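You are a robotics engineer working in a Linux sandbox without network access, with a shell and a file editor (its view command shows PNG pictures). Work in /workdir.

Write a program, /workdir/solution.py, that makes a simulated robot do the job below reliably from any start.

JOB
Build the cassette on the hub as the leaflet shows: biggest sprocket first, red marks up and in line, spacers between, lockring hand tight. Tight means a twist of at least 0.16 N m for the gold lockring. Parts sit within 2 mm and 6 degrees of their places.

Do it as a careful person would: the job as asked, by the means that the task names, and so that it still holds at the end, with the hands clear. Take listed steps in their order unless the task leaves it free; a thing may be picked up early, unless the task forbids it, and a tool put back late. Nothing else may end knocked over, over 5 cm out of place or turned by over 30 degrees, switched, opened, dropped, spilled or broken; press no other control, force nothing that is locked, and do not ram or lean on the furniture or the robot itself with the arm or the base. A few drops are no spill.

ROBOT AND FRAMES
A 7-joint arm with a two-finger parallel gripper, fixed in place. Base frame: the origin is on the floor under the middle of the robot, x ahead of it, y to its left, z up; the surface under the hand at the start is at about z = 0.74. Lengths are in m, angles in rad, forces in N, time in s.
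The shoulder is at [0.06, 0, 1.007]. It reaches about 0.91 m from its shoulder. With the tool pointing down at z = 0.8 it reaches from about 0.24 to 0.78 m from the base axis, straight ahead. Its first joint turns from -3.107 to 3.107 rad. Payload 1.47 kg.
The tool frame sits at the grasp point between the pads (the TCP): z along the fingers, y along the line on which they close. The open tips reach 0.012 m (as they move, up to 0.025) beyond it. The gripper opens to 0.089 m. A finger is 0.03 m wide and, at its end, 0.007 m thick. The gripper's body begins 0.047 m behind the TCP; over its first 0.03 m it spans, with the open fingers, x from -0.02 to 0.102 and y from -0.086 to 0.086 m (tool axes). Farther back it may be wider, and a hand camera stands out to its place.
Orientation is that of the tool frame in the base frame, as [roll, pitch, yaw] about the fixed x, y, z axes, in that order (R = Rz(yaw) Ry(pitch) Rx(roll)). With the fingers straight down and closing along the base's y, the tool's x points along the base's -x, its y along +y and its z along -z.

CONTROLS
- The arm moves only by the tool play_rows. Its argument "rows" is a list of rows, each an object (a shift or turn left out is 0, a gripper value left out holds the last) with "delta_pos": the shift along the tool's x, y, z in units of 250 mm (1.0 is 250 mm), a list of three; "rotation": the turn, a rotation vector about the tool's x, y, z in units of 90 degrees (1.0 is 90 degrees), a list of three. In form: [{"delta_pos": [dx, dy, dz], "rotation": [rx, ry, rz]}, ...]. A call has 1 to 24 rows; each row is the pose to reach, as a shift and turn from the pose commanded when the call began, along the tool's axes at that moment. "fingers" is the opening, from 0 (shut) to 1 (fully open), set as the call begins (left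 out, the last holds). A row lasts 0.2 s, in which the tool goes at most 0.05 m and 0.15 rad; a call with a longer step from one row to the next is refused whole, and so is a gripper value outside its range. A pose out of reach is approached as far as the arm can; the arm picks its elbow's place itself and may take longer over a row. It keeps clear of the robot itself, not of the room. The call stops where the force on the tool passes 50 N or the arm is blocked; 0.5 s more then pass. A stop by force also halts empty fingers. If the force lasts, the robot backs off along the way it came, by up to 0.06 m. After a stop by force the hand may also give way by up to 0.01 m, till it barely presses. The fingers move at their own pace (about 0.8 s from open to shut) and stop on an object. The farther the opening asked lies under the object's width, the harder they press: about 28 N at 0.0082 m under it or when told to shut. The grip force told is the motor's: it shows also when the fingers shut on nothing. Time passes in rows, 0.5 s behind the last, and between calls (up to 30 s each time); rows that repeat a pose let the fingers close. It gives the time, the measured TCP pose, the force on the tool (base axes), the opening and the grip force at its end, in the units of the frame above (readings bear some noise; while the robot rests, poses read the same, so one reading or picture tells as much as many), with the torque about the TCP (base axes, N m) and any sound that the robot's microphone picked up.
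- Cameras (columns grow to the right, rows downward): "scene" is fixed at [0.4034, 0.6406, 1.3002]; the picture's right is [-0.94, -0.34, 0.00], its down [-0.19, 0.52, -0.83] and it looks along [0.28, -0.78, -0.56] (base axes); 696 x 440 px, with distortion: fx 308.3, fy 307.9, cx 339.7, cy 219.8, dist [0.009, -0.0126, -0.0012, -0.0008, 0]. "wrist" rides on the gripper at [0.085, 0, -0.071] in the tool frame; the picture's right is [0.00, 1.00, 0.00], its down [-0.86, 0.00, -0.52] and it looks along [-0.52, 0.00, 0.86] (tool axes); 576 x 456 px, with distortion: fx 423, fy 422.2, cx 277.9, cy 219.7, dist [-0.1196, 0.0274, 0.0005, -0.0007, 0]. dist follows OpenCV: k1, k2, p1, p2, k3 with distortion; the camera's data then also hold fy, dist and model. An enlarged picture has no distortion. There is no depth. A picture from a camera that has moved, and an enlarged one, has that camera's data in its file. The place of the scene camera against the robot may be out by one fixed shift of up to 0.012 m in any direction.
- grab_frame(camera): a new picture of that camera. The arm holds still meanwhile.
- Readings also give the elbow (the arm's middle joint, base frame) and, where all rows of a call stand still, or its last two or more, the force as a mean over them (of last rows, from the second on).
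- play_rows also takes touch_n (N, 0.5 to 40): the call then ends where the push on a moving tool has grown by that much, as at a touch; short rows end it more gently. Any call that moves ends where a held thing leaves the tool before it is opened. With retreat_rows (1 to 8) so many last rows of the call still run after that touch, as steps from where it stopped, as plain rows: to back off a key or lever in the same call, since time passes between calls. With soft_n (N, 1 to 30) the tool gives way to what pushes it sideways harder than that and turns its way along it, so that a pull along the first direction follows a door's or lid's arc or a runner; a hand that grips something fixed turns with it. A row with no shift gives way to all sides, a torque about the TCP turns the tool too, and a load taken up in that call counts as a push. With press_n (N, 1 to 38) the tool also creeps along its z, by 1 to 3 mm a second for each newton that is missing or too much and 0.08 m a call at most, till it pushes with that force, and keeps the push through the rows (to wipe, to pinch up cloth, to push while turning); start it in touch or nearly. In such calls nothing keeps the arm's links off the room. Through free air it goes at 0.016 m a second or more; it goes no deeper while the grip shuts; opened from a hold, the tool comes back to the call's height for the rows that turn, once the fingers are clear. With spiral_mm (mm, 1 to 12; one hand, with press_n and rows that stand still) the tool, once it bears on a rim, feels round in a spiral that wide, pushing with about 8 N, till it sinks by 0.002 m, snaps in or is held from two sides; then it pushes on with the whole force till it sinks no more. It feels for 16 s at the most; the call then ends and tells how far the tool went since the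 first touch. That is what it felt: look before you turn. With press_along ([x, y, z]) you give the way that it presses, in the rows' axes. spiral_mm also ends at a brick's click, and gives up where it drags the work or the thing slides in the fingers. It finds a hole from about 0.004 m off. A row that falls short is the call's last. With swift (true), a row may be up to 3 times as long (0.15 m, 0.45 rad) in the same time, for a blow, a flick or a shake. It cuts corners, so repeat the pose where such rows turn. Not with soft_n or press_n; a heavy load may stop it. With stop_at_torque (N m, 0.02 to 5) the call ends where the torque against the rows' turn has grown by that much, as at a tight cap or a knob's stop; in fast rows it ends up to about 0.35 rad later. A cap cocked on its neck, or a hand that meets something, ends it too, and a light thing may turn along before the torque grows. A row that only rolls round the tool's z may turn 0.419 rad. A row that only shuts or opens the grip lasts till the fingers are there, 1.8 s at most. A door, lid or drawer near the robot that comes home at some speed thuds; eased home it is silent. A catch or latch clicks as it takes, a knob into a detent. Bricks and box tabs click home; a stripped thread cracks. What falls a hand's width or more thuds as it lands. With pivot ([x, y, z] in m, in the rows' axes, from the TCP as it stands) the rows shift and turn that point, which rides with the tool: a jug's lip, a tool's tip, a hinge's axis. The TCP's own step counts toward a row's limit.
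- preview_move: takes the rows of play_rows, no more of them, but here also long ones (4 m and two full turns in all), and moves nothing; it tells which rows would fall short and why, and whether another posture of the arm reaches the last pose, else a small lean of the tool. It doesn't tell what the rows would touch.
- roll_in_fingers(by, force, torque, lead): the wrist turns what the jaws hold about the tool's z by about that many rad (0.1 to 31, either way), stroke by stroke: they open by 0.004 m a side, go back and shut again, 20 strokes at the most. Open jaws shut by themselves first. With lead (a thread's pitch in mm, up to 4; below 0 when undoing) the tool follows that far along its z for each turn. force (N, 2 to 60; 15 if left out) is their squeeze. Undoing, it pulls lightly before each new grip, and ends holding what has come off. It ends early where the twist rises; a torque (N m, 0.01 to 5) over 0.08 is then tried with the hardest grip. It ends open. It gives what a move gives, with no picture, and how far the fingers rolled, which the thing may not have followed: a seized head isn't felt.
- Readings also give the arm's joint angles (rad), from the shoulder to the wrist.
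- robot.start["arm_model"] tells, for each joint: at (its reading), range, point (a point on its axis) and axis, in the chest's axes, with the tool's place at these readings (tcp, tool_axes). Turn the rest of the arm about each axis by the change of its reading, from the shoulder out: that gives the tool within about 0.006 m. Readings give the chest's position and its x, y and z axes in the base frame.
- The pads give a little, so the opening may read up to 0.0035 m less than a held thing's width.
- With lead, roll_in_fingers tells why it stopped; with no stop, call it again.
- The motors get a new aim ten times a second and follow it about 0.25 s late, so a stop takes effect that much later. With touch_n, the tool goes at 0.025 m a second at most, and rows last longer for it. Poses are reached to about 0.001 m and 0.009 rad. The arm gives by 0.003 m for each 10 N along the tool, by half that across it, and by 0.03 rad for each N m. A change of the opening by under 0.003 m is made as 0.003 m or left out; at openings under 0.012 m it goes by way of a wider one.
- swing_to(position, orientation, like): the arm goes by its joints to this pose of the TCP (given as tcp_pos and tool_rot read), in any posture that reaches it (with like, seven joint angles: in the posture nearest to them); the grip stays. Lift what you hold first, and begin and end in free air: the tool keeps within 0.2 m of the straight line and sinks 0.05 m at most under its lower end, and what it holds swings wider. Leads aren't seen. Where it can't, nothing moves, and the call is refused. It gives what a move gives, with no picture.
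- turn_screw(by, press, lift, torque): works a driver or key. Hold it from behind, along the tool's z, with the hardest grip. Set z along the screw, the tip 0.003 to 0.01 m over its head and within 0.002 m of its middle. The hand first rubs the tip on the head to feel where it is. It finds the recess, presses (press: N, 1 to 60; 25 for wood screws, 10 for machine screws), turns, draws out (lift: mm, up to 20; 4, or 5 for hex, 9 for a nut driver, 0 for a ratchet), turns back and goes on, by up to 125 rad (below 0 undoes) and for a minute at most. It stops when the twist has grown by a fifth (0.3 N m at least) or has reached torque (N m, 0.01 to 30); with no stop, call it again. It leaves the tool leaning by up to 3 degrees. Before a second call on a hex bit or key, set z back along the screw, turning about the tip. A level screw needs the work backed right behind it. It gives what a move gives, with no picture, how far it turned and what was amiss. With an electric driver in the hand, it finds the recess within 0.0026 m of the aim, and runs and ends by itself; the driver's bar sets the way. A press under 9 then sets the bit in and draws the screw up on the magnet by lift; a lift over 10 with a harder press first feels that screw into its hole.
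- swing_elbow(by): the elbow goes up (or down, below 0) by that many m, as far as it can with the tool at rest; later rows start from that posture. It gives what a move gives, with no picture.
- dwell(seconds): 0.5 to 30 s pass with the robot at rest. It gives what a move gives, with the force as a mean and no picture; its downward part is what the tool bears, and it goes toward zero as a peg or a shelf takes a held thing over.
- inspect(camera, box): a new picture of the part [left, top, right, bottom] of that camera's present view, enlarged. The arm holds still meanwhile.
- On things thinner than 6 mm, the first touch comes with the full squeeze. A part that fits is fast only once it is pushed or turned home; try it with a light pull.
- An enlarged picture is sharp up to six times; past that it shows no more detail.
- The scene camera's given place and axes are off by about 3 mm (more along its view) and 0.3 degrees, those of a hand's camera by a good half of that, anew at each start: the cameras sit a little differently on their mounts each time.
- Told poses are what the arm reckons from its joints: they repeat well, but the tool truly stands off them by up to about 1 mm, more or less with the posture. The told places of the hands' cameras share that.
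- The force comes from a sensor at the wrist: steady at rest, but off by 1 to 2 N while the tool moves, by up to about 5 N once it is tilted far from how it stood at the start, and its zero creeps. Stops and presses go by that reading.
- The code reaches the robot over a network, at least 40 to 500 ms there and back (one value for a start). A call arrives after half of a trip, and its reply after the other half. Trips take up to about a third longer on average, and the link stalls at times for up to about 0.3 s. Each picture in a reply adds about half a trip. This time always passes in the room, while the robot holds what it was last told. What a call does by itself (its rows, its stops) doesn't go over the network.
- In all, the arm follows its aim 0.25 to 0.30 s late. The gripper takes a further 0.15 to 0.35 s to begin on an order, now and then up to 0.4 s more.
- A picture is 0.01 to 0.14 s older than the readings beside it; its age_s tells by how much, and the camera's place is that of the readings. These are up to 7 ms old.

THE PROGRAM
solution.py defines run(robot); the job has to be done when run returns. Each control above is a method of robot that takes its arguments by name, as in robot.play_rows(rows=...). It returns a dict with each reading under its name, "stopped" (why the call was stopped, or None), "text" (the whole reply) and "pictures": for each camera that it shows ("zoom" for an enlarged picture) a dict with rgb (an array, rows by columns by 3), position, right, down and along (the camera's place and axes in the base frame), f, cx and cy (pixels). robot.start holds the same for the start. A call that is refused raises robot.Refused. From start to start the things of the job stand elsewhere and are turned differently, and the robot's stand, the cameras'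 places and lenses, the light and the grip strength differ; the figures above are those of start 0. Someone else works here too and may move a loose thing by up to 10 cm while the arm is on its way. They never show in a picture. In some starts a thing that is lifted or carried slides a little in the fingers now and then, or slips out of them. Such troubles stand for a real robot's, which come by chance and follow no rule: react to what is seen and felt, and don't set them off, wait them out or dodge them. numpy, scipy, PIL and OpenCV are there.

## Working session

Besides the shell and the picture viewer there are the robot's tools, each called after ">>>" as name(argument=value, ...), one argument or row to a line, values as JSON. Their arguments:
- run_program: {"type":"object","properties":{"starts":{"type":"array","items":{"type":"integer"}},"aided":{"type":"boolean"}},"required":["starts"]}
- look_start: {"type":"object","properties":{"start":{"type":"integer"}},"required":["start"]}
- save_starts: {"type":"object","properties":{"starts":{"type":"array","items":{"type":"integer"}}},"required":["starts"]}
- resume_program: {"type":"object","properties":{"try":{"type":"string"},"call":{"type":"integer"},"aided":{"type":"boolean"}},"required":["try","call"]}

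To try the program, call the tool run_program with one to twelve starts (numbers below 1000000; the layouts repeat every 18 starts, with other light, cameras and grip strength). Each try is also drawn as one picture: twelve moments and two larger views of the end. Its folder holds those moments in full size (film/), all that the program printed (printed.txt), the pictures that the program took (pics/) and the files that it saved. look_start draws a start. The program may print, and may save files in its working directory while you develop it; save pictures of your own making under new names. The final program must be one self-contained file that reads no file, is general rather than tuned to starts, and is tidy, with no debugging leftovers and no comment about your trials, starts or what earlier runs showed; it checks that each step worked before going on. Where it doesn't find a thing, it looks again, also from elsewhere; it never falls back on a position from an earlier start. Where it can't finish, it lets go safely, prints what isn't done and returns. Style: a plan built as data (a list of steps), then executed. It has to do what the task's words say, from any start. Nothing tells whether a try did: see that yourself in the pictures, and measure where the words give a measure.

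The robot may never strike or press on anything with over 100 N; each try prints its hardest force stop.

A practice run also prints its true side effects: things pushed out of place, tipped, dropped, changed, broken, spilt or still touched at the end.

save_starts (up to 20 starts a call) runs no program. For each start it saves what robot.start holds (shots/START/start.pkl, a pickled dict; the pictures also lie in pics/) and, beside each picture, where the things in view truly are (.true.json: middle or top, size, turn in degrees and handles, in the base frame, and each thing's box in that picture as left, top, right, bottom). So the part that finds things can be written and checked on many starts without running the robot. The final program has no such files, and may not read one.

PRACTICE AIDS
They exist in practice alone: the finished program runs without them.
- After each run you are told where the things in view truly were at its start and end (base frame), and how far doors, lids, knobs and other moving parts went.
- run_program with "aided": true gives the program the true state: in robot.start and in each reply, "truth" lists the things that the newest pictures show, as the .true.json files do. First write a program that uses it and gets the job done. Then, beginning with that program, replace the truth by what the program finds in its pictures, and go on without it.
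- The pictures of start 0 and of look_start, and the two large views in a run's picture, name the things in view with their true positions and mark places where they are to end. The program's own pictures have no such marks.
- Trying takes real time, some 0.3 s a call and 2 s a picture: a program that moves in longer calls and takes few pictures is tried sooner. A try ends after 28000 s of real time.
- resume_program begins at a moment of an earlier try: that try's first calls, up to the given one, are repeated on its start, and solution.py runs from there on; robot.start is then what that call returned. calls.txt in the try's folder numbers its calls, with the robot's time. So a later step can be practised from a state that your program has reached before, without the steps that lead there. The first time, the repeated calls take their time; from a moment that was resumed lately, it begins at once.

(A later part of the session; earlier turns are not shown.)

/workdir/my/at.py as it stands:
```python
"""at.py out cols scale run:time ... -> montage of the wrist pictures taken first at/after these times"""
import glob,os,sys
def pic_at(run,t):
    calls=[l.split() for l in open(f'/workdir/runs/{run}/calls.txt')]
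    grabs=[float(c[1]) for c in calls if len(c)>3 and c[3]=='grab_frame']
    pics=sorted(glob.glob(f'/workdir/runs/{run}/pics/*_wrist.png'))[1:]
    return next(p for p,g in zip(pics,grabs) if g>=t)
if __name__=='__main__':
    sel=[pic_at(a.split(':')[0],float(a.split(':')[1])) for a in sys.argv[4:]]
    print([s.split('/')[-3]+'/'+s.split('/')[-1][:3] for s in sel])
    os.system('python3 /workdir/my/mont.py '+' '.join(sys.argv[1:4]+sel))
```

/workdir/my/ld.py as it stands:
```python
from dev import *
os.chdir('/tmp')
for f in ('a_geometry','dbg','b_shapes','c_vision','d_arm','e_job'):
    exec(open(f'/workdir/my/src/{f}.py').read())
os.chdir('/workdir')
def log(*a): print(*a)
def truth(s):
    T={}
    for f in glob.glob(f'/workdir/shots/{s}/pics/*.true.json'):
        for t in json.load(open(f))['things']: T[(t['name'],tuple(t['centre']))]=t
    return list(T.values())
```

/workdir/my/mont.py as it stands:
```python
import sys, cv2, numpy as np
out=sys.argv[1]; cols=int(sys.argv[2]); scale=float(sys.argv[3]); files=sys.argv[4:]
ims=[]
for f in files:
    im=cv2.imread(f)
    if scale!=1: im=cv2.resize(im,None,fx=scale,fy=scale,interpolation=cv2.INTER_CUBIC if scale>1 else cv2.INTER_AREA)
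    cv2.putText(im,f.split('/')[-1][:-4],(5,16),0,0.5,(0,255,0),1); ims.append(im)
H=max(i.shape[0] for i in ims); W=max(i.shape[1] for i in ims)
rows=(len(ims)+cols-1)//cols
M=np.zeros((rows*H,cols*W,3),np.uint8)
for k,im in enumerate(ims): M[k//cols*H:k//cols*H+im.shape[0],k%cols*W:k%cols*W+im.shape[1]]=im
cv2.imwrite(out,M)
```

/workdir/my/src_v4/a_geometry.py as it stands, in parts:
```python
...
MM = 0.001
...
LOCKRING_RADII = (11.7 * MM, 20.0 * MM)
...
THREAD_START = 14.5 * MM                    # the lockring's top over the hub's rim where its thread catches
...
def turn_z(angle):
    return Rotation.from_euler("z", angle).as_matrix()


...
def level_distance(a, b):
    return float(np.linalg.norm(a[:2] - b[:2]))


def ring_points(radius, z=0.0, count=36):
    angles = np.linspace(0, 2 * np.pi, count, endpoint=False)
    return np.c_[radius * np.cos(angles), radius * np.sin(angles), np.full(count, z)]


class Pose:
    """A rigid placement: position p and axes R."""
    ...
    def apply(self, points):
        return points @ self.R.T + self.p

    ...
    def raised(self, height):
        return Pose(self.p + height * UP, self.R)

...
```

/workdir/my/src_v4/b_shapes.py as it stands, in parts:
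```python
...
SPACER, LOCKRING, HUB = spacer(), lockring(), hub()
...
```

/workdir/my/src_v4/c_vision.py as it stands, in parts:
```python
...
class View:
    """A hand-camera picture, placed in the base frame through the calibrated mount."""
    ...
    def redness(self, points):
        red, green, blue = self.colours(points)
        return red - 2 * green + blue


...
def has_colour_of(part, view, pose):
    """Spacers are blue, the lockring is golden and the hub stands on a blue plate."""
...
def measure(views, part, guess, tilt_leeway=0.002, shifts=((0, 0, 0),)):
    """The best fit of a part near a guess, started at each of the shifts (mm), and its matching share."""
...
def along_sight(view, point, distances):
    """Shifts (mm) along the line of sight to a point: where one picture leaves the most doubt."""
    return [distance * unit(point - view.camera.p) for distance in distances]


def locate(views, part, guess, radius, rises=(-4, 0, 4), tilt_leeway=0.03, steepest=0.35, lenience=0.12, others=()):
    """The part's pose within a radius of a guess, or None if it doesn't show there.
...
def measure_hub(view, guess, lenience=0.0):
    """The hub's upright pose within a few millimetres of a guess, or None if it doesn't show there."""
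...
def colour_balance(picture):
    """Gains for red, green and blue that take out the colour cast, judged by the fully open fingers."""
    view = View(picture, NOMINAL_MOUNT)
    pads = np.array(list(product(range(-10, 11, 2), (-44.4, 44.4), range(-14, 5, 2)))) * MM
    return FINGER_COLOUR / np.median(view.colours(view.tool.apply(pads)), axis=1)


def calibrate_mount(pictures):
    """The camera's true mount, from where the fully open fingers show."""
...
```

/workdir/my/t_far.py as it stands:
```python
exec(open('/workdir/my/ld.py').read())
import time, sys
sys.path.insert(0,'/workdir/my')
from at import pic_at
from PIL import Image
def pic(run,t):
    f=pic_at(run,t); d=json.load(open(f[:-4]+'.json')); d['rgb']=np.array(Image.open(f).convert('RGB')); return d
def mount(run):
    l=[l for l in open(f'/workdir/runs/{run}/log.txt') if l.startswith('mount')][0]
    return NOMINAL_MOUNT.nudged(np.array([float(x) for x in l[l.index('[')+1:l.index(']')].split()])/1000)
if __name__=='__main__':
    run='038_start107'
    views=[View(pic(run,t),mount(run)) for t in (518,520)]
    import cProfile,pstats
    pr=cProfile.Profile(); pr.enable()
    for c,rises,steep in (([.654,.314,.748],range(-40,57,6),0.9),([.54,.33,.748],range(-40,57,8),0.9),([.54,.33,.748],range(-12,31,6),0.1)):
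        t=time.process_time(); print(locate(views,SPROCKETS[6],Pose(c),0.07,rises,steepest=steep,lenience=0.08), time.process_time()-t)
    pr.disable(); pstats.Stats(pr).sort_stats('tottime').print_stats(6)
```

>>> run_program(
  starts=[2016,2017,2018,2019,2020,2021,2022,2023,2024,2025,2026,2027],
)

```text
start 2016: the program ran to its end; ended at 863 s after 425 calls; force stops 0; side effects: none; picture: runs/048_start2016/film.png
truly, at the start (base frame, m): twenty-one tooth sprocket middle [0.326, 0.022, 0.777], turned -108.0 degrees; blue spacer middle [0.298, -0.326, 0.771], turned -85.0 degrees; nineteen tooth sprocket middle [0.32, -0.092, 0.777], turned -105.0 degrees; blue spacer middle [0.304, -0.389, 0.771], turned -85.0 degrees; seventeen tooth sprocket middle [0.316, -0.194, 0.777], turned -69.0 degrees; blue spacer middle [0.31, -0.453, 0.771], turned -85.0 degrees; sixteen tooth sprocket middle [0.438, 0.022, 0.777], turned -120.0 degrees; blue spacer middle [0.362, -0.32, 0.771], turned -85.0 degrees; fifteen tooth sprocket middle [0.426, -0.078, 0.777], turned -84.0 degrees; blue spacer middle [0.368, -0.383, 0.771], turned -85.0 degrees; fourteen tooth sprocket middle [0.418, -0.18, 0.777], turned -75.0 degrees; blue spacer middle [0.374, -0.447, 0.771], turned -85.0 degrees; thirteen tooth sprocket middle [0.532, 0.012, 0.777], turned -113.0 degrees; blue spacer middle [0.426, -0.314, 0.771], turned -85.0 degrees; twelve tooth sprocket middle [0.522, -0.084, 0.777], turned -122.0 degrees; blue spacer middle [0.432, -0.377, 0.771], turned -85.0 degrees
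truly, at the end (base frame, m): twenty-one tooth sprocket middle [0.552, -0.34, 0.825], turned -90.0 degrees; nineteen tooth sprocket middle [0.552, -0.34, 0.829], turned -90.0 degrees; seventeen tooth sprocket middle [0.552, -0.34, 0.833], turned -90.0 degrees; blue spacer middle [0.553, -0.341, 0.856], turned -30.0 degrees; sixteen tooth sprocket middle [0.552, -0.34, 0.837], turned -90.0 degrees; fifteen tooth sprocket middle [0.552, -0.34, 0.842], turned -89.0 degrees; fourteen tooth sprocket middle [0.552, -0.34, 0.846], turned -91.0 degrees; thirteen tooth sprocket middle [0.552, -0.34, 0.85], turned -91.0 degrees; twelve tooth sprocket middle [0.552, -0.34, 0.854], turned -90.0 degrees; eleven tooth sprocket middle [0.552, -0.341, 0.858], turned -90.0 degrees; gold lockring middle [0.552, -0.341, 0.862], turned -99.0 degrees; spacer board middle [0.368, -0.383, 0.757], turned -85.0 degrees; leaflet middle [0.77, -0.189, 0.873], turned -98.0 degrees; white parts box lid flap middle [0.432, -0.507, 0.741], turned to 0.0 degrees (shut 90.0, open 0.0); sprocket board middle [0.422, -0.084, 0.76], turned -91.0 degrees; white parts box right lid wing middle [0.536, -0.589, 0.741], turned to 0.0 degrees (shut 90.0, open 0.0)
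truly, parts that move: white parts box lid flap turns from 90 (shut) to 0 (open) degrees: 0 at the start, 0 to 0 on the way, 0 at the end; white parts box right lid wing turns from 90 (shut) to 0 (open) degrees: 0 at the start, 0 to 0 on the way, 0 at the end
The cassette is built and its lockring is tight.

start 2017: the program ran to its end; ended at 811 s after 428 calls; force stops 0; side effects: none; picture: runs/048_start2017/film.png
truly, at the start (base frame, m): twenty-one tooth sprocket middle [0.183, 0.34, 0.777], turned -61.0 degrees; blue spacer middle [0.4, 0.101, 0.771], turned -43.0 degrees; nineteen tooth sprocket middle [0.262, 0.258, 0.777], turned -58.0 degrees; blue spacer middle [0.447, 0.058, 0.771], turned -43.0 degrees; seventeen tooth sprocket middle [0.334, 0.186, 0.777], turned -22.0 degrees; blue spacer middle [0.494, 0.015, 0.771], turned -43.0 degrees; sixteen tooth sprocket middle [0.259, 0.422, 0.777], turned -72.0 degrees; blue spacer middle [0.443, 0.149, 0.771], turned -43.0 degrees; fifteen tooth sprocket middle [0.324, 0.345, 0.777], turned -37.0 degrees; blue spacer middle [0.491, 0.105, 0.771], turned -43.0 degrees; fourteen tooth sprocket middle [0.393, 0.27, 0.777], turned -28.0 degrees; blue spacer middle [0.538, 0.062, 0.771], turned -43.0 degrees; thirteen tooth sprocket middle [0.33, 0.484, 0.777], turned -66.0 degrees; blue spacer middle [0.487, 0.196, 0.771], turned -43.0 degrees; twelve tooth sprocket middle [0.393, 0.412, 0.777], turned -75.0 degrees; blue spacer middle [0.534, 0.152, 0.771], turned -43.0 degrees
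truly, at the end (base frame, m): twenty-one tooth sprocket middle [0.595, 0.256, 0.825], turned -45.0 degrees; nineteen tooth sprocket middle [0.595, 0.256, 0.829], turned -45.0 degrees; seventeen tooth sprocket middle [0.595, 0.256, 0.833], turned -45.0 degrees; blue spacer middle [0.595, 0.255, 0.856], turned -60.0 degrees; sixteen tooth sprocket middle [0.596, 0.256, 0.837], turned -46.0 degrees; fifteen tooth sprocket middle [0.595, 0.256, 0.842], turned -45.0 degrees; fourteen tooth sprocket middle [0.595, 0.256, 0.846], turned -45.0 degrees; thirteen tooth sprocket middle [0.595, 0.256, 0.85], turned -45.0 degrees; twelve tooth sprocket middle [0.596, 0.256, 0.854], turned -45.0 degrees; eleven tooth sprocket middle [0.596, 0.256, 0.858], turned -45.0 degrees; gold lockring middle [0.596, 0.257, 0.862], turned 55.0 degrees; spacer board middle [0.49, 0.106, 0.757], turned -43.0 degrees; leaflet middle [0.628, 0.486, 0.873], turned -49.0 degrees; white parts box lid flap middle [0.629, 0.053, 0.741], turned to 0.0 degrees (shut 90.0, open 0.0); sprocket board middle [0.325, 0.338, 0.76], turned -44.0 degrees; white parts box right lid wing middle [0.76, 0.069, 0.741], turned to 0.0 degrees (shut 90.0, open 0.0)
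truly, parts that move: white parts box lid flap turns from 90 (shut) to 0 (open) degrees: 0 at the start, 0 to 0 on the way, 0 at the end; white parts box right lid wing turns from 90 (shut) to 0 (open) degrees: 0 at the start, 0 to 0 on the way, 0 at the end
The cassette is built and its lockring is tight.

start 2018: the program ran to its end; ended at 900 s after 431 calls; force stops 0; side effects: none; picture: runs/048_start2018/film.png
truly, at the start (base frame, m): twenty-one tooth sprocket middle [0.26, 0.403, 0.777], turned -62.0 degrees; blue spacer middle [0.441, 0.131, 0.771], turned -43.0 degrees; nineteen tooth sprocket middle [0.336, 0.318, 0.777], turned -60.0 degrees; blue spacer middle [0.487, 0.087, 0.771], turned -43.0 degrees; seventeen tooth sprocket middle [0.406, 0.244, 0.777], turned -24.0 degrees; blue spacer middle [0.534, 0.044, 0.771], turned -43.0 degrees; sixteen tooth sprocket middle [0.338, 0.482, 0.777], turned -74.0 degrees; blue spacer middle [0.484, 0.178, 0.771], turned -43.0 degrees; fifteen tooth sprocket middle [0.401, 0.404, 0.777], turned -39.0 degrees; blue spacer middle [0.531, 0.134, 0.771], turned -43.0 degrees; fourteen tooth sprocket middle [0.468, 0.326, 0.777], turned -30.0 degrees; blue spacer middle [0.578, 0.091, 0.771], turned -43.0 degrees; thirteen tooth sprocket middle [0.411, 0.542, 0.777], turned -68.0 degrees; blue spacer middle [0.528, 0.225, 0.771], turned -43.0 degrees; twelve tooth sprocket middle [0.473, 0.468, 0.777], turned -77.0 degrees; blue spacer middle [0.575, 0.181, 0.771], turned -43.0 degrees
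truly, at the end (base frame, m): twenty-one tooth sprocket middle [0.631, 0.292, 0.825], turned -44.0 degrees; nineteen tooth sprocket middle [0.631, 0.292, 0.829], turned -45.0 degrees; blue spacer middle [0.631, 0.291, 0.852], turned -60.0 degrees; seventeen tooth sprocket middle [0.631, 0.292, 0.833], turned -44.0 degrees; blue spacer middle [0.631, 0.291, 0.856], turned -61.0 degrees; sixteen tooth sprocket middle [0.631, 0.292, 0.837], turned -45.0 degrees; fifteen tooth sprocket middle [0.631, 0.292, 0.842], turned -45.0 degrees; fourteen tooth sprocket middle [0.631, 0.292, 0.846], turned -46.0 degrees; thirteen tooth sprocket middle [0.631, 0.292, 0.85], turned -45.0 degrees; twelve tooth sprocket middle [0.631, 0.292, 0.854], turned -45.0 degrees; eleven tooth sprocket middle [0.63, 0.292, 0.858], turned -45.0 degrees; gold lockring middle [0.631, 0.291, 0.862], turned -10.0 degrees; spacer board middle [0.531, 0.135, 0.757], turned -43.0 degrees; white parts box lid flap middle [0.664, 0.089, 0.741], turned to 0.0 degrees (shut 90.0, open 0.0); sprocket board middle [0.402, 0.396, 0.76], turned -46.0 degrees; white parts box lid middle [0.724, 0.029, 0.741], turned to -0.0 degrees (shut 90.0, open 0.0)
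truly, parts that move: white parts box lid flap turns from 90 (shut) to 0 (open) degrees: 0 at the start, 0 to 0 on the way, 0 at the end; white parts box lid turns from 90 (shut) to 0 (open) degrees: -0 at the start, -0 to -0 on the way, -0 at the end
Trying to put on the 19-tooth sprocket: it slipped out of the fingers
The cassette is built and its lockring is tight.

start 2019: the program ran to its end; ended at 858 s after 466 calls; force stops 1, the hardest at 50 N; side effects: none; picture: runs/048_start2019/film.png
truly, at the start (base frame, m): twenty-one tooth sprocket middle [0.366, 0.298, 0.777], turned -61.0 degrees; blue spacer middle [0.595, 0.083, 0.771], turned -44.0 degrees; nineteen tooth sprocket middle [0.444, 0.215, 0.777], turned -59.0 degrees; blue spacer middle [0.642, 0.039, 0.771], turned -44.0 degrees; seventeen tooth sprocket middle [0.515, 0.142, 0.777], turned -23.0 degrees; blue spacer middle [0.688, -0.006, 0.771], turned -44.0 degrees; sixteen tooth sprocket middle [0.444, 0.379, 0.777], turned -73.0 degrees; blue spacer middle [0.64, 0.129, 0.771], turned -44.0 degrees; fifteen tooth sprocket middle [0.508, 0.302, 0.777], turned -38.0 degrees; blue spacer middle [0.686, 0.085, 0.771], turned -44.0 degrees; fourteen tooth sprocket middle [0.576, 0.226, 0.777], turned -29.0 degrees; blue spacer middle [0.732, 0.041, 0.771], turned -44.0 degrees; thirteen tooth sprocket middle [0.515, 0.44, 0.777], turned -66.0 degrees; blue spacer middle [0.684, 0.175, 0.771], turned -44.0 degrees; twelve tooth sprocket middle [0.578, 0.367, 0.777], turned -76.0 degrees; blue spacer middle [0.73, 0.131, 0.771], turned -44.0 degrees
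truly, at the end (base frame, m): twenty-one tooth sprocket middle [0.772, 0.221, 0.825], turned -45.0 degrees; nineteen tooth sprocket middle [0.772, 0.221, 0.829], turned -44.0 degrees; seventeen tooth sprocket middle [0.772, 0.221, 0.833], turned -45.0 degrees; sixteen tooth sprocket middle [0.772, 0.221, 0.837], turned -46.0 degrees; fifteen tooth sprocket middle [0.772, 0.221, 0.842], turned -45.0 degrees; fourteen tooth sprocket middle [0.772, 0.221, 0.846], turned -44.0 degrees; thirteen tooth sprocket middle [0.772, 0.221, 0.85], turned -45.0 degrees; twelve tooth sprocket middle [0.772, 0.221, 0.854], turned -45.0 degrees; gold lockring middle [0.772, 0.22, 0.862], turned -96.0 degrees; spacer board middle [0.685, 0.085, 0.757], turned -44.0 degrees; sprocket board middle [0.509, 0.294, 0.76], turned -45.0 degrees; white parts box lid flap middle [0.805, 0.018, 0.741], turned to 0.0 degrees (shut 90.0, open 0.0); leaflet middle [0.873, 0.414, 0.873], turned -44.0 degrees; white parts box left lid wing middle [0.79, -0.113, 0.741], turned to 0.0 degrees (shut 90.0, open 0.0); white parts box lid middle [0.865, -0.042, 0.741], turned to -0.0 degrees (shut 90.0, open 0.0)
truly, parts that move: white parts box lid flap turns from 90 (shut) to 0 (open) degrees: 0 at the start, 0 to 0 on the way, 0 at the end; white parts box left lid wing turns from 90 (shut) to 0 (open) degrees: 0 at the start, 0 to 0 on the way, 0 at the end; white parts box lid turns from 90 (shut) to 0 (open) degrees: -0 at the start, -0 to -0 on the way, -0 at the end
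The cassette is built and its lockring is tight.

start 2020: the program ran to its end; ended at 1402 s after 421 calls; force stops 0; side effects: none; picture: runs/048_start2020/film.png
truly, at the start (base frame, m): twenty-one tooth sprocket middle [0.256, 0.424, 0.777], turned -67.0 degrees; blue spacer middle [0.481, 0.188, 0.771], turned -45.0 degrees; nineteen tooth sprocket middle [0.326, 0.333, 0.777], turned -65.0 degrees; blue spacer middle [0.526, 0.143, 0.771], turned -45.0 degrees; seventeen tooth sprocket middle [0.389, 0.253, 0.777], turned -29.0 degrees; blue spacer middle [0.571, 0.098, 0.771], turned -45.0 degrees; sixteen tooth sprocket middle [0.342, 0.496, 0.777], turned -79.0 degrees; blue spacer middle [0.526, 0.234, 0.771], turned -45.0 degrees; fifteen tooth sprocket middle [0.397, 0.413, 0.777], turned -44.0 degrees; blue spacer middle [0.571, 0.188, 0.771], turned -45.0 degrees; fourteen tooth sprocket middle [0.457, 0.33, 0.777], turned -35.0 degrees; blue spacer middle [0.616, 0.143, 0.771], turned -45.0 degrees; thirteen tooth sprocket middle [0.419, 0.55, 0.777], turned -72.0 degrees; blue spacer middle [0.571, 0.279, 0.771], turned -45.0 degrees; twelve tooth sprocket middle [0.474, 0.471, 0.777], turned -82.0 degrees; blue spacer middle [0.616, 0.234, 0.771], turned -45.0 degrees
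truly, at the end (base frame, m): twenty-one tooth sprocket middle [0.666, 0.327, 0.825], turned -45.0 degrees; nineteen tooth sprocket middle [0.666, 0.327, 0.829], turned -45.0 degrees; seventeen tooth sprocket middle [0.666, 0.327, 0.833], turned -45.0 degrees; sixteen tooth sprocket middle [0.666, 0.327, 0.837], turned -45.0 degrees; fifteen tooth sprocket middle [0.666, 0.327, 0.842], turned -45.0 degrees; fourteen tooth sprocket middle [0.666, 0.327, 0.846], turned -46.0 degrees; thirteen tooth sprocket middle [0.666, 0.327, 0.85], turned -45.0 degrees; twelve tooth sprocket middle [0.666, 0.327, 0.854], turned -45.0 degrees; eleven tooth sprocket middle [0.666, 0.327, 0.858], turned -45.0 degrees; gold lockring middle [0.666, 0.327, 0.868], turned 71.0 degrees; sprocket board middle [0.398, 0.406, 0.76], turned -51.0 degrees; orange filler cap middle [0.351, 0.62, 0.746], turned -45.0 degrees; round magnet middle [0.309, 0.656, 0.751], turned -45.0 degrees; yellow sponge middle [0.274, 0.698, 0.767], turned -31.0 degrees; clear cleaner lid middle [0.376, 0.709, 0.758], turned -42.0 degrees; front orange clip middle [0.188, 0.777, 0.776], turned to 80.0 degrees (shut 0.0, open 80.0)
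truly, parts that move: front orange clip turns from 0 (shut) to 80 (open) degrees: 80 at the start, 80 to 80 on the way, 80 at the end
Trying to put on the lockring: the lockring isn't seated on the hub
Trying to put on the lockring: the lockring wasn't found
Trying to put on the lockring: the lockring wasn't found
Trying to put on the lockring: the lockring wasn't found
Not done: put on the lockring; screw the lockring tight; take the hand away

start 2021: the program ran to its end; ended at 935 s after 436 calls; force stops 0; side effects: none; picture: runs/048_start2021/film.png
truly, at the start (base frame, m): twenty-one tooth sprocket middle [0.339, 0.104, 0.777], turned -107.0 degrees; blue spacer middle [0.305, -0.201, 0.771], turned -94.0 degrees; nineteen tooth sprocket middle [0.335, -0.01, 0.777], turned -104.0 degrees; blue spacer middle [0.301, -0.265, 0.771], turned -94.0 degrees; seventeen tooth sprocket middle [0.333, -0.112, 0.777], turned -68.0 degrees; blue spacer middle [0.297, -0.329, 0.771], turned -94.0 degrees; sixteen tooth sprocket middle [0.451, 0.106, 0.777], turned -119.0 degrees; blue spacer middle [0.369, -0.205, 0.771], turned -94.0 degrees; fifteen tooth sprocket middle [0.441, 0.006, 0.777], turned -83.0 degrees; blue spacer middle [0.365, -0.269, 0.771], turned -94.0 degrees; fourteen tooth sprocket middle [0.435, -0.096, 0.777], turned -74.0 degrees; blue spacer middle [0.361, -0.333, 0.771], turned -94.0 degrees; thirteen tooth sprocket middle [0.545, 0.098, 0.777], turned -112.0 degrees; blue spacer middle [0.433, -0.209, 0.771], turned -94.0 degrees; twelve tooth sprocket middle [0.537, 0.002, 0.777], turned -121.0 degrees; blue spacer middle [0.429, -0.273, 0.771], turned -94.0 degrees
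truly, at the end (base frame, m): twenty-one tooth sprocket middle [0.552, -0.24, 0.825], turned -90.0 degrees; nineteen tooth sprocket middle [0.552, -0.24, 0.829], turned -90.0 degrees; seventeen tooth sprocket middle [0.552, -0.24, 0.833], turned -90.0 degrees; blue spacer middle [0.552, -0.241, 0.856], turned -119.0 degrees; sixteen tooth sprocket middle [0.552, -0.24, 0.837], turned -90.0 degrees; fifteen tooth sprocket middle [0.552, -0.24, 0.842], turned -89.0 degrees; fourteen tooth sprocket middle [0.552, -0.24, 0.846], turned -89.0 degrees; thirteen tooth sprocket middle [0.552, -0.24, 0.85], turned -90.0 degrees; twelve tooth sprocket middle [0.552, -0.24, 0.854], turned -90.0 degrees; eleven tooth sprocket middle [0.552, -0.24, 0.858], turned -90.0 degrees; gold lockring middle [0.552, -0.241, 0.862], turned -68.0 degrees; leaflet middle [0.725, -0.1, 0.873], turned -83.0 degrees; spacer board middle [0.365, -0.269, 0.757], turned -94.0 degrees; white parts box lid flap middle [0.432, -0.407, 0.741], turned to 0.0 degrees (shut 90.0, open 0.0); white parts box right lid wing middle [0.536, -0.489, 0.741], turned to 0.0 degrees (shut 90.0, open 0.0); chain carton middle [0.632, -0.493, 0.75], turned -87.0 degrees
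truly, parts that move: white parts box lid flap turns from 90 (shut) to 0 (open) degrees: 0 at the start, 0 to 0 on the way, 0 at the end; white parts box right lid wing turns from 90 (shut) to 0 (open) degrees: 0 at the start, 0 to 0 on the way, 0 at the end
The cassette is built and its lockring is tight.

start 2022: the program ran to its end; ended at 778 s after 415 calls; force stops 0; side effects: none; picture: runs/048_start2022/film.png
truly, at the start (base frame, m): twenty-one tooth sprocket middle [0.281, 0.3, 0.777], turned -62.0 degrees; blue spacer middle [0.501, 0.056, 0.771], turned -38.0 degrees; nineteen tooth sprocket middle [0.357, 0.215, 0.777], turned -60.0 degrees; blue spacer middle [0.552, 0.016, 0.771], turned -38.0 degrees; seventeen tooth sprocket middle [0.427, 0.141, 0.777], turned -24.0 degrees; blue spacer middle [0.602, -0.024, 0.771], turned -38.0 degrees; sixteen tooth sprocket middle [0.36, 0.379, 0.777], turned -74.0 degrees; blue spacer middle [0.541, 0.106, 0.771], turned -38.0 degrees; fifteen tooth sprocket middle [0.422, 0.301, 0.777], turned -39.0 degrees; blue spacer middle [0.591, 0.066, 0.771], turned -38.0 degrees; fourteen tooth sprocket middle [0.489, 0.223, 0.777], turned -30.0 degrees; blue spacer middle [0.641, 0.026, 0.771], turned -38.0 degrees; thirteen tooth sprocket middle [0.433, 0.439, 0.777], turned -68.0 degrees; blue spacer middle [0.581, 0.156, 0.771], turned -38.0 degrees; twelve tooth sprocket middle [0.494, 0.365, 0.777], turned -77.0 degrees; blue spacer middle [0.631, 0.116, 0.771], turned -38.0 degrees
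truly, at the end (base frame, m): twenty-one tooth sprocket middle [0.701, 0.221, 0.825], turned -45.0 degrees; nineteen tooth sprocket middle [0.702, 0.221, 0.829], turned -44.0 degrees; seventeen tooth sprocket middle [0.702, 0.221, 0.833], turned -46.0 degrees; blue spacer middle [0.702, 0.221, 0.856], turned 20.0 degrees; sixteen tooth sprocket middle [0.702, 0.221, 0.837], turned -45.0 degrees; fifteen tooth sprocket middle [0.702, 0.221, 0.842], turned -45.0 degrees; fourteen tooth sprocket middle [0.701, 0.221, 0.846], turned -46.0 degrees; thirteen tooth sprocket middle [0.701, 0.221, 0.85], turned -45.0 degrees; twelve tooth sprocket middle [0.701, 0.221, 0.854], turned -45.0 degrees; eleven tooth sprocket middle [0.701, 0.221, 0.858], turned -45.0 degrees; gold lockring middle [0.702, 0.22, 0.862], turned -67.0 degrees; spacer board middle [0.591, 0.066, 0.757], turned -38.0 degrees; sprocket board middle [0.423, 0.294, 0.76], turned -46.0 degrees; white parts box lid flap middle [0.735, 0.018, 0.741], turned to 0.0 degrees (shut 90.0, open 0.0); leaflet middle [0.776, 0.453, 0.873], turned -63.0 degrees; white parts box lid middle [0.794, -0.042, 0.741], turned to -0.0 degrees (shut 90.0, open 0.0)
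truly, parts that move: white parts box lid flap turns from 90 (shut) to 0 (open) degrees: 0 at the start, 0 to 0 on the way, 0 at the end; white parts box lid turns from 90 (shut) to 0 (open) degrees: -0 at the start, -0 to -0 on the way, -0 at the end
The cassette is built and its lockring is tight.

start 2023: the program ran to its end; ended at 960 s after 496 calls; force stops 0; side effects: none; picture: runs/048_start2023/film.png
truly, at the start (base frame, m): twenty-one tooth sprocket middle [0.378, 0.313, 0.777], turned -62.0 degrees; blue spacer middle [0.584, 0.062, 0.771], turned -39.0 degrees; nineteen tooth sprocket middle [0.456, 0.23, 0.777], turned -59.0 degrees; blue spacer middle [0.633, 0.021, 0.771], turned -39.0 degrees; seventeen tooth sprocket middle [0.527, 0.156, 0.777], turned -23.0 degrees; blue spacer middle [0.683, -0.019, 0.771], turned -39.0 degrees; sixteen tooth sprocket middle [0.456, 0.394, 0.777], turned -74.0 degrees; blue spacer middle [0.624, 0.112, 0.771], turned -39.0 degrees; fifteen tooth sprocket middle [0.52, 0.316, 0.777], turned -38.0 degrees; blue spacer middle [0.674, 0.071, 0.771], turned -39.0 degrees; fourteen tooth sprocket middle [0.588, 0.24, 0.777], turned -29.0 degrees; blue spacer middle [0.723, 0.03, 0.771], turned -39.0 degrees; thirteen tooth sprocket middle [0.528, 0.455, 0.777], turned -67.0 degrees; blue spacer middle [0.665, 0.161, 0.771], turned -39.0 degrees; twelve tooth sprocket middle [0.59, 0.381, 0.777], turned -76.0 degrees; blue spacer middle [0.714, 0.121, 0.771], turned -39.0 degrees
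truly, at the end (base frame, m): twenty-one tooth sprocket middle [0.772, 0.221, 0.825], turned -45.0 degrees; nineteen tooth sprocket middle [0.772, 0.221, 0.829], turned -45.0 degrees; seventeen tooth sprocket middle [0.772, 0.221, 0.833], turned -46.0 degrees; sixteen tooth sprocket middle [0.772, 0.221, 0.837], turned -44.0 degrees; fifteen tooth sprocket middle [0.772, 0.221, 0.842], turned -45.0 degrees; fourteen tooth sprocket middle [0.772, 0.221, 0.846], turned -45.0 degrees; gold lockring middle [0.772, 0.22, 0.862], turned -146.0 degrees; spacer board middle [0.673, 0.071, 0.757], turned -39.0 degrees; sprocket board middle [0.521, 0.309, 0.76], turned -45.0 degrees; white parts box lid flap middle [0.805, 0.018, 0.741], turned to 0.0 degrees (shut 90.0, open 0.0); leaflet middle [0.875, 0.432, 0.873], turned -34.0 degrees; white parts box left lid wing middle [0.79, -0.113, 0.741], turned to 0.0 degrees (shut 90.0, open 0.0); white parts box lid middle [0.865, -0.042, 0.741], turned to -0.0 degrees (shut 90.0, open 0.0)
truly, parts that move: white parts box lid flap turns from 90 (shut) to 0 (open) degrees: 0 at the start, 0 to 0 on the way, 0 at the end; white parts box left lid wing turns from 90 (shut) to 0 (open) degrees: 0 at the start, 0 to 0 on the way, 0 at the end; white parts box lid turns from 90 (shut) to 0 (open) degrees: -0 at the start, -0 to -0 on the way, -0 at the end
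Trying to put on the 11-tooth sprocket: the 11-tooth sprocket isn't seated on the hub
The cassette is built and its lockring is tight.

start 2024: the program ran to its end; ended at 987 s after 440 calls; force stops 0; side effects: none; picture: runs/048_start2024/film.png
truly, at the start (base frame, m): twenty-one tooth sprocket middle [0.308, 0.054, 0.777], turned -105.0 degrees; blue spacer middle [0.321, -0.271, 0.771], turned -88.0 degrees; nineteen tooth sprocket middle [0.308, -0.06, 0.777], turned -102.0 degrees; blue spacer middle [0.323, -0.335, 0.771], turned -88.0 degrees; seventeen tooth sprocket middle [0.309, -0.162, 0.777], turned -66.0 degrees; blue spacer middle [0.325, -0.399, 0.771], turned -88.0 degrees; sixteen tooth sprocket middle [0.42, 0.059, 0.777], turned -117.0 degrees; blue spacer middle [0.385, -0.269, 0.771], turned -88.0 degrees; fifteen tooth sprocket middle [0.413, -0.041, 0.777], turned -81.0 degrees; blue spacer middle [0.387, -0.333, 0.771], turned -88.0 degrees; fourteen tooth sprocket middle [0.41, -0.143, 0.777], turned -72.0 degrees; blue spacer middle [0.389, -0.397, 0.771], turned -88.0 degrees; thirteen tooth sprocket middle [0.514, 0.054, 0.777], turned -110.0 degrees; blue spacer middle [0.449, -0.267, 0.771], turned -88.0 degrees; twelve tooth sprocket middle [0.509, -0.042, 0.777], turned -119.0 degrees; blue spacer middle [0.451, -0.331, 0.771], turned -88.0 degrees
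truly, at the end (base frame, m): twenty-one tooth sprocket middle [0.552, -0.29, 0.825], turned -90.0 degrees; nineteen tooth sprocket middle [0.552, -0.29, 0.829], turned -89.0 degrees; seventeen tooth sprocket middle [0.552, -0.29, 0.833], turned -89.0 degrees; blue spacer middle [0.552, -0.291, 0.856], turned -119.0 degrees; sixteen tooth sprocket middle [0.552, -0.29, 0.837], turned -90.0 degrees; fifteen tooth sprocket middle [0.552, -0.29, 0.842], turned -89.0 degrees; fourteen tooth sprocket middle [0.552, -0.29, 0.846], turned -91.0 degrees; thirteen tooth sprocket middle [0.552, -0.29, 0.85], turned -90.0 degrees; twelve tooth sprocket middle [0.553, -0.29, 0.854], turned -90.0 degrees; eleven tooth sprocket middle [0.553, -0.29, 0.858], turned -90.0 degrees; gold lockring middle [0.553, -0.29, 0.862], turned 7.0 degrees; spacer board middle [0.387, -0.333, 0.757], turned -88.0 degrees; leaflet middle [0.79, -0.2, 0.873], turned -107.0 degrees; white parts box lid flap middle [0.432, -0.457, 0.741], turned to 0.0 degrees (shut 90.0, open 0.0); sprocket board middle [0.409, -0.047, 0.76], turned -88.0 degrees; white parts box right lid wing middle [0.536, -0.539, 0.741], turned to 0.0 degrees (shut 90.0, open 0.0)
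truly, parts that move: white parts box lid flap turns from 90 (shut) to 0 (open) degrees: 0 at the start, 0 to 0 on the way, 0 at the end; white parts box right lid wing turns from 90 (shut) to 0 (open) degrees: 0 at the start, 0 to 0 on the way, 0 at the end
Trying to put on the 21-tooth sprocket: the 21-tooth sprocket doesn't go down the hub
The cassette is built and its lockring is tight.

start 2025: the program ran to its end; ended at 785 s after 409 calls; force stops 0; side effects: none; picture: runs/048_start2025/film.png
truly, at the start (base frame, m): twenty-one tooth sprocket middle [0.202, 0.349, 0.777], turned -62.0 degrees; blue spacer middle [0.406, 0.102, 0.771], turned -44.0 degrees; nineteen tooth sprocket middle [0.279, 0.265, 0.777], turned -59.0 degrees; blue spacer middle [0.452, 0.057, 0.771], turned -44.0 degrees; seventeen tooth sprocket middle [0.35, 0.192, 0.777], turned -23.0 degrees; blue spacer middle [0.498, 0.013, 0.771], turned -44.0 degrees; sixteen tooth sprocket middle [0.279, 0.429, 0.777], turned -74.0 degrees; blue spacer middle [0.45, 0.148, 0.771], turned -44.0 degrees; fifteen tooth sprocket middle [0.343, 0.352, 0.777], turned -38.0 degrees; blue spacer middle [0.496, 0.103, 0.771], turned -44.0 degrees; fourteen tooth sprocket middle [0.411, 0.275, 0.777], turned -29.0 degrees; blue spacer middle [0.542, 0.059, 0.771], turned -44.0 degrees; thirteen tooth sprocket middle [0.351, 0.49, 0.777], turned -67.0 degrees; blue spacer middle [0.494, 0.194, 0.771], turned -44.0 degrees; twelve tooth sprocket middle [0.414, 0.417, 0.777], turned -76.0 degrees; blue spacer middle [0.541, 0.15, 0.771], turned -44.0 degrees
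truly, at the end (base frame, m): twenty-one tooth sprocket middle [0.595, 0.256, 0.825], turned -45.0 degrees; nineteen tooth sprocket middle [0.596, 0.256, 0.829], turned -45.0 degrees; seventeen tooth sprocket middle [0.595, 0.256, 0.833], turned -45.0 degrees; blue spacer middle [0.596, 0.255, 0.856], turned -59.0 degrees; sixteen tooth sprocket middle [0.595, 0.256, 0.837], turned -45.0 degrees; fifteen tooth sprocket middle [0.595, 0.256, 0.842], turned -45.0 degrees; fourteen tooth sprocket middle [0.596, 0.256, 0.846], turned -45.0 degrees; thirteen tooth sprocket middle [0.595, 0.256, 0.85], turned -45.0 degrees; twelve tooth sprocket middle [0.596, 0.256, 0.854], turned -45.0 degrees; eleven tooth sprocket middle [0.596, 0.256, 0.858], turned -45.0 degrees; gold lockring middle [0.596, 0.256, 0.862], turned -67.0 degrees; spacer board middle [0.496, 0.104, 0.757], turned -44.0 degrees; white parts box lid flap middle [0.629, 0.053, 0.741], turned to 0.0 degrees (shut 90.0, open 0.0); leaflet middle [0.667, 0.499, 0.873], turned -43.0 degrees; sprocket board middle [0.344, 0.344, 0.76], turned -45.0 degrees; white parts box right lid wing middle [0.76, 0.069, 0.741], turned to 0.0 degrees (shut 90.0, open 0.0)
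truly, parts that move: white parts box lid flap turns from 90 (shut) to 0 (open) degrees: 0 at the start, 0 to 0 on the way, 0 at the end; white parts box right lid wing turns from 90 (shut) to 0 (open) degrees: 0 at the start, 0 to 0 on the way, 0 at the end
The cassette is built and its lockring is tight.

start 2026: the program ran to its end; ended at 777 s after 420 calls; force stops 1, the hardest at 64 N; side effects: none; picture: runs/048_start2026/film.png
truly, at the start (base frame, m): twenty-one tooth sprocket middle [0.272, 0.349, 0.777], turned -62.0 degrees; blue spacer middle [0.468, 0.096, 0.771], turned -42.0 degrees; nineteen tooth sprocket middle [0.35, 0.265, 0.777], turned -59.0 degrees; blue spacer middle [0.516, 0.053, 0.771], turned -42.0 degrees; seventeen tooth sprocket middle [0.421, 0.192, 0.777], turned -23.0 degrees; blue spacer middle [0.563, 0.011, 0.771], turned -42.0 degrees; sixteen tooth sprocket middle [0.35, 0.429, 0.777], turned -74.0 degrees; blue spacer middle [0.511, 0.144, 0.771], turned -42.0 degrees; fifteen tooth sprocket middle [0.414, 0.352, 0.777], turned -38.0 degrees; blue spacer middle [0.559, 0.101, 0.771], turned -42.0 degrees; fourteen tooth sprocket middle [0.481, 0.275, 0.777], turned -29.0 degrees; blue spacer middle [0.606, 0.058, 0.771], turned -42.0 degrees; thirteen tooth sprocket middle [0.422, 0.49, 0.777], turned -67.0 degrees; blue spacer middle [0.554, 0.191, 0.771], turned -42.0 degrees; twelve tooth sprocket middle [0.484, 0.417, 0.777], turned -76.0 degrees; blue spacer middle [0.602, 0.148, 0.771], turned -42.0 degrees
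truly, at the end (base frame, m): twenty-one tooth sprocket middle [0.666, 0.256, 0.825], turned -44.0 degrees; nineteen tooth sprocket middle [0.666, 0.256, 0.829], turned -43.0 degrees; seventeen tooth sprocket middle [0.666, 0.256, 0.833], turned -46.0 degrees; blue spacer middle [0.666, 0.256, 0.856], turned 20.0 degrees; sixteen tooth sprocket middle [0.666, 0.256, 0.837], turned -44.0 degrees; fifteen tooth sprocket middle [0.666, 0.256, 0.842], turned -45.0 degrees; fourteen tooth sprocket middle [0.666, 0.256, 0.846], turned -45.0 degrees; thirteen tooth sprocket middle [0.666, 0.256, 0.85], turned -45.0 degrees; twelve tooth sprocket middle [0.666, 0.256, 0.854], turned -45.0 degrees; eleven tooth sprocket middle [0.666, 0.257, 0.858], turned -45.0 degrees; gold lockring middle [0.666, 0.257, 0.862], turned 51.0 degrees; spacer board middle [0.558, 0.101, 0.757], turned -42.0 degrees; leaflet middle [0.706, 0.435, 0.873], turned -42.0 degrees; sprocket board middle [0.415, 0.344, 0.76], turned -45.0 degrees; white parts box lid flap middle [0.699, 0.053, 0.741], turned to 0.0 degrees (shut 90.0, open 0.0); white parts box lid middle [0.759, -0.007, 0.741], turned to -0.0 degrees (shut 90.0, open 0.0)
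truly, parts that move: white parts box lid flap turns from 90 (shut) to 0 (open) degrees: 0 at the start, 0 to 0 on the way, 0 at the end; white parts box lid turns from 90 (shut) to 0 (open) degrees: -0 at the start, -0 to -0 on the way, -0 at the end
The cassette is built and its lockring is tight.

start 2027: the program ran to its end; ended at 869 s after 487 calls; force stops 0; side effects: none; picture: runs/048_start2027/film.png
truly, at the start (base frame, m): twenty-one tooth sprocket middle [0.364, 0.379, 0.777], turned -64.0 degrees; blue spacer middle [0.574, 0.151, 0.771], turned -43.0 degrees; nineteen tooth sprocket middle [0.438, 0.293, 0.777], turned -62.0 degrees; blue spacer middle [0.621, 0.108, 0.771], turned -43.0 degrees; seventeen tooth sprocket middle [0.505, 0.216, 0.777], turned -26.0 degrees; blue spacer middle [0.668, 0.064, 0.771], turned -43.0 degrees; sixteen tooth sprocket middle [0.445, 0.457, 0.777], turned -76.0 degrees; blue spacer middle [0.618, 0.198, 0.771], turned -43.0 degrees; fifteen tooth sprocket middle [0.505, 0.376, 0.777], turned -40.0 degrees; blue spacer middle [0.665, 0.155, 0.771], turned -43.0 degrees; fourteen tooth sprocket middle [0.57, 0.297, 0.777], turned -32.0 degrees; blue spacer middle [0.711, 0.111, 0.771], turned -43.0 degrees; thirteen tooth sprocket middle [0.52, 0.514, 0.777], turned -69.0 degrees; blue spacer middle [0.661, 0.245, 0.771], turned -43.0 degrees; twelve tooth sprocket middle [0.579, 0.438, 0.777], turned -79.0 degrees; blue spacer middle [0.708, 0.202, 0.771], turned -43.0 degrees
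truly, at the end (base frame, m): twenty-one tooth sprocket middle [0.772, 0.292, 0.825], turned -45.0 degrees; nineteen tooth sprocket middle [0.772, 0.292, 0.829], turned -45.0 degrees; seventeen tooth sprocket middle [0.772, 0.292, 0.833], turned -45.0 degrees; sixteen tooth sprocket middle [0.772, 0.291, 0.837], turned -45.0 degrees; gold lockring middle [0.773, 0.291, 0.862], turned -48.0 degrees; spacer board middle [0.664, 0.155, 0.757], turned -43.0 degrees; sprocket board middle [0.506, 0.369, 0.76], turned -47.0 degrees; white parts box lid flap middle [0.805, 0.089, 0.741], turned to 0.0 degrees (shut 90.0, open 0.0); white parts box left lid wing middle [0.79, -0.043, 0.741], turned to 0.0 degrees (shut 90.0, open 0.0); leaflet middle [0.8, 0.537, 0.873], turned -40.0 degrees; white parts box lid middle [0.865, 0.029, 0.741], turned to -0.0 degrees (shut 90.0, open 0.0)
truly, parts that move: white parts box lid flap turns from 90 (shut) to 0 (open) degrees: 0 at the start, 0 to 0 on the way, 0 at the end; white parts box left lid wing turns from 90 (shut) to 0 (open) degrees: 0 at the start, 0 to 0 on the way, 0 at the end; white parts box lid turns from 90 (shut) to 0 (open) degrees: -0 at the start, -0 to -0 on the way, -0 at the end
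The cassette is built and its lockring is tight.
```

```bash
cd /workdir/runs; ls 048_start2026; head -3 048_start2026/calls.txt; awk 'NF>4' 048_start2026/calls.txt | head; awk 'NF>4' 048_start2019/calls.txt | head; grep -n "grab_frame" 048_start2020/calls.txt | awk '{printf "%s ", $2}' | tr ' ' '\n' | tail -42 | tr '\n' ' '
```

```text
calls.txt
film
film.png
pics
printed.txt
solution.py
1 0.8 s play_rows
2 0.9 s grab_frame
3 3.0 s swing_to
665.0 677.3 681.5 693.9 702.5 718.4 722.5 732.7 747.2 749.2 781.7 784.4 817.0 819.5 852.3 886.2 888.1 921.3 924.0 964.7 967.4 1000.3 1003.0 1035.9 1039.3 1072.2 1106.7 1109.2 1143.3 1146.2 1186.8 1188.8 1220.8 1224.3 1256.4 1258.8 1291.0 1292.9 1326.4 1329.0 1363.2 1365.4 
```

```bash
cd /workdir/my; python3 at.py /workdir/my/m.png 3 0.8 048_start2020:702 048_start2020:718 048_start2020:722 048_start2020:732 048_start2020:747 048_start2020:749; cat ../runs/048_start2026/printed.txt; ls ../runs/048_start2026/film
```

```text
['048_start2020/365', '048_start2020/372', '048_start2020/374', '048_start2020/380', '048_start2020/387', '048_start2020/389']
The cassette is built and its lockring is tight.
00_0s.png
01_40s.png
02_66s.png
03_104s.png
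04_151s.png
05_190s.png
06_261s.png
07_323s.png
08_446s.png
09_612s.png
10_680s.png
11_777s.png
```

View /workdir/my/m.png

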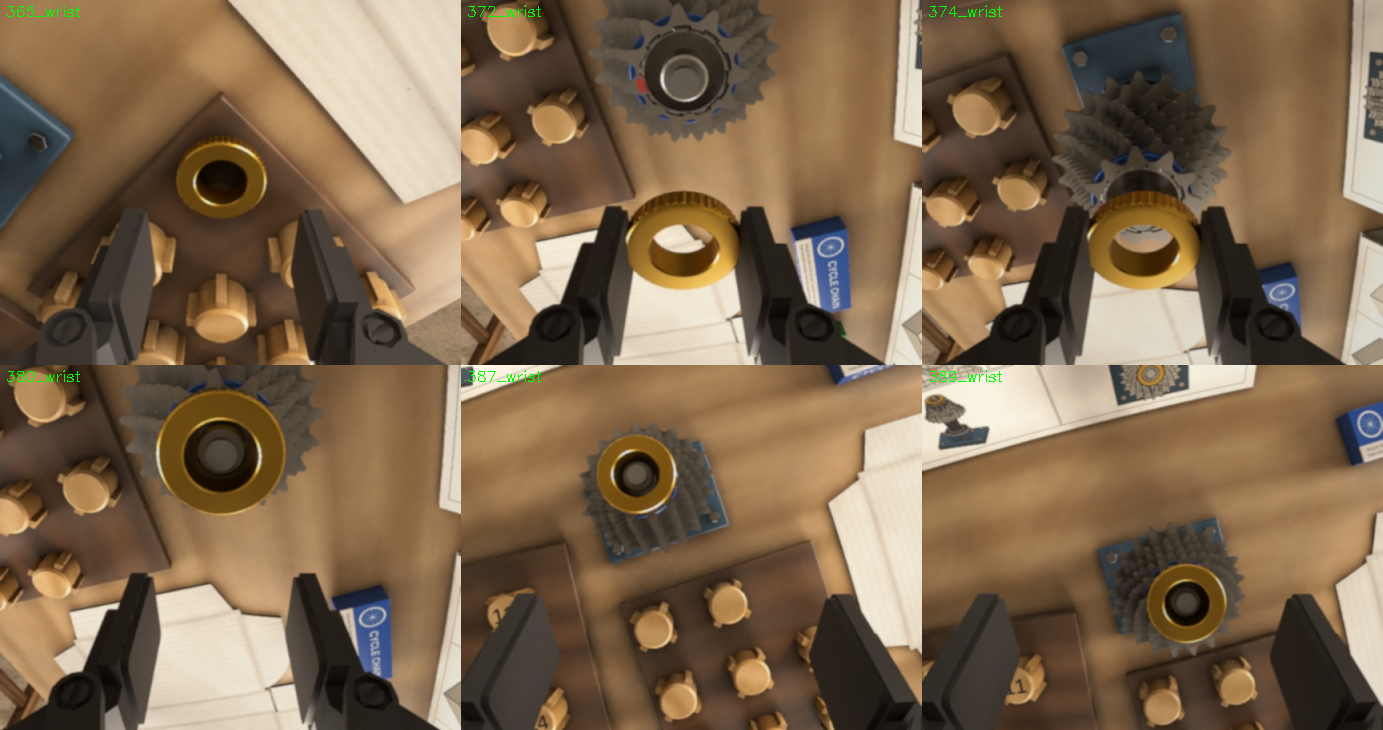

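```bash
cd /workdir/my; cat > t_lr.py <<'E'
__name__='x'
exec(open('/workdir/my/t_far.py').read())
def load(f):
    d=json.load(open(f[:-4]+'.json')); d['rgb']=np.array(Image.open(f).convert('RGB')); return d
def cal(run):
    P=[load(f) for f in sorted(glob.glob(f'/workdir/runs/{run}/pics/*_wrist.png'))[1:4]]
    return calibrate_mount(P), colour_balance(P[0])
E
cat > t.py <<'E'
exec(open('/workdir/my/t_lr.py').read())
run='048_start2020'; m,b=cal(run)
V={n:View(load(f'/workdir/runs/{run}/pics/{n}_wrist.png'),m,b) for n in (365,372,374,380,387,389)}
hub=measure_hub(V[372],Pose([.666,.327,.859],turn_z(np.radians(-135))))
print(measure_hub(V[380],hub))
g=hub.raised(THREAD_START)
p=locate([V[380]],LOCKRING,g,12*MM)
print(np.median(V[380].redness(g.apply(ring_points(np.mean(LOCKRING_RADII))))))
for dz in range(-4,5): 
    p,s=measure([V[380]],LOCKRING,g.raised(dz*MM),0.03); print(dz,(p.p-hub.p)*1000,np.degrees(p.tilt),s)
p=locate([V[387],V[389]],LOCKRING,Pose(hub.p),0.03,range(-24,17,4),steepest=0.9,lenience=0.08)
for n in (387,389): locate([V[n]],LOCKRING,g,12*MM)
E
python3 t.py
```

```text
   hub [666.32 326.65 858.36] yaw -135.5 tilt [0. 0.] share 0.51 moved [ 0.32 -0.35 -0.64]
   hub [666.06 327.25 860.26] yaw -135.7 tilt [-0.01  0.01] share 0.28 moved [-0.26  0.6   1.9 ]
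None
   locate lockring [666.25 327.08 874.52] yaw -135.4 tilt [ 4.22 -2.37] share 0.58 True shift [-0.07  0.43  1.66] level 0.34
-0.11439571807134388
-4 [ 0.07  0.01 14.24] 0.1333418783621182 0.5140562057495117
-3 [ 0.08  0.02 14.25] 0.0817507069796339 0.5080321431159973
-2 [ 0.08  0.01 14.25] 0.08628912421453193 0.5060241222381592
-1 [ 0.07  0.02 14.27] 0.06918860590707157 0.5160642862319946
0 [ 0.07  0.02 14.3 ] 0.035406300552959596 0.5040160417556763
1 [ 0.08  0.02 14.31] 0.05327942913554613 0.5040160417556763
2 [ 0.07  0.03 14.33] 0.10029106700849219 0.5
3 [ 0.07  0.03 14.34] 0.10203152851433046 0.5
4 [ 0.06  0.04 14.41] 0.249140036411978 0.49799197912216187
   locate lockring [665.92 327.2  872.2 ] yaw 0.0 tilt [-0.05  0.05] share 0.44 True shift [-0.4   0.55 13.84] level 0.85
   locate lockring [666.85 327.61 869.2 ] yaw -135.5 tilt [-0.13  0.42] share 0.48 True shift [ 0.54  0.96 -3.66] level 0.34
   locate lockring [665.51 325.23 866.97] yaw -135.5 tilt [-0.19 -0.18] share 0.56 True shift [-0.81 -1.42 -5.89] level 0.34
```

```bash
cd /workdir/my; cat > t.py <<'E'
exec(open('/workdir/my/t_lr.py').read())
import pickle
def log(*a): pass
H={0:(.552,-.34),1:(.5955,.256),2:(.631,.292),3:(.772,.221),4:(.666,.327),5:(.552,-.24),6:(.7015,.221),7:(.772,.221),8:(.552,-.29),9:(.5955,.256),10:(.666,.256),11:(.772,.2915)}
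D=[]
for run in sorted(glob.glob('/workdir/runs/048_*')):
    run=run.split('/')[-1]; s=int(run[9:]); m,b=cal(run); h=H[s%18]
    fs=sorted(glob.glob(f'/workdir/runs/{run}/pics/*_wrist.png'))
    V=[View(load(f),m,b) for f in (fs[-30:] if s!=2020 else fs[-42:-32])]
    hub0=Pose([*h,.859],turn_z(np.radians(-135 if h[1]>0 else 180)))
    g=hub0.raised(THREAD_START)
    # first view with the ring on the hub and the tool high
    k=next(i for i,v in enumerate(V) if v.tool.p[2]>0.905 and level_distance(v.tool.p,g.p)<0.09 and has_colour_of(LOCKRING,v,g))
    hub=measure_hub(V[k-2],hub0,0.2)
    D.append((s,hub,V[k-3:]))
    out=[]
    for v in V[k:]:
        p,sh=measure([v],LOCKRING,hub.raised(12*MM),0.005,along_sight(v,g.p,(-3,0,3)))
        q=locate([v],LOCKRING,hub.raised(12*MM),6*MM,rises=(-6,-3,0,3),tilt_leeway=0.005)
        out.append('%.1f/%.2f'%((p.p[2]-hub.p[2])*1000,sh)+('(None)' if q is None else '' if abs(q.p[2]-p.p[2])<0.4*MM else '(%.1f)'%((q.p[2]-hub.p[2])*1000)))
    print(s,' '.join(out),flush=True)
E
python3 t.py
```

```text
2016 14.3/0.54(16.0) 16.2/0.51 14.6/0.66 13.5/0.67 12.9/0.65 12.3/0.69 11.6/0.68 10.6/0.64 9.9/0.63 9.1/0.63Traceback (most recent call last):
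  File "/workdir/my/t.py", line 18, in <module>
    p,sh=measure([v],LOCKRING,hub.raised(12*MM),0.005,along_sight(v,g.p,(-3,0,3)))
                              ^^^^^^^^^^
AttributeError: 'NoneType' object has no attribute 'raised'
```

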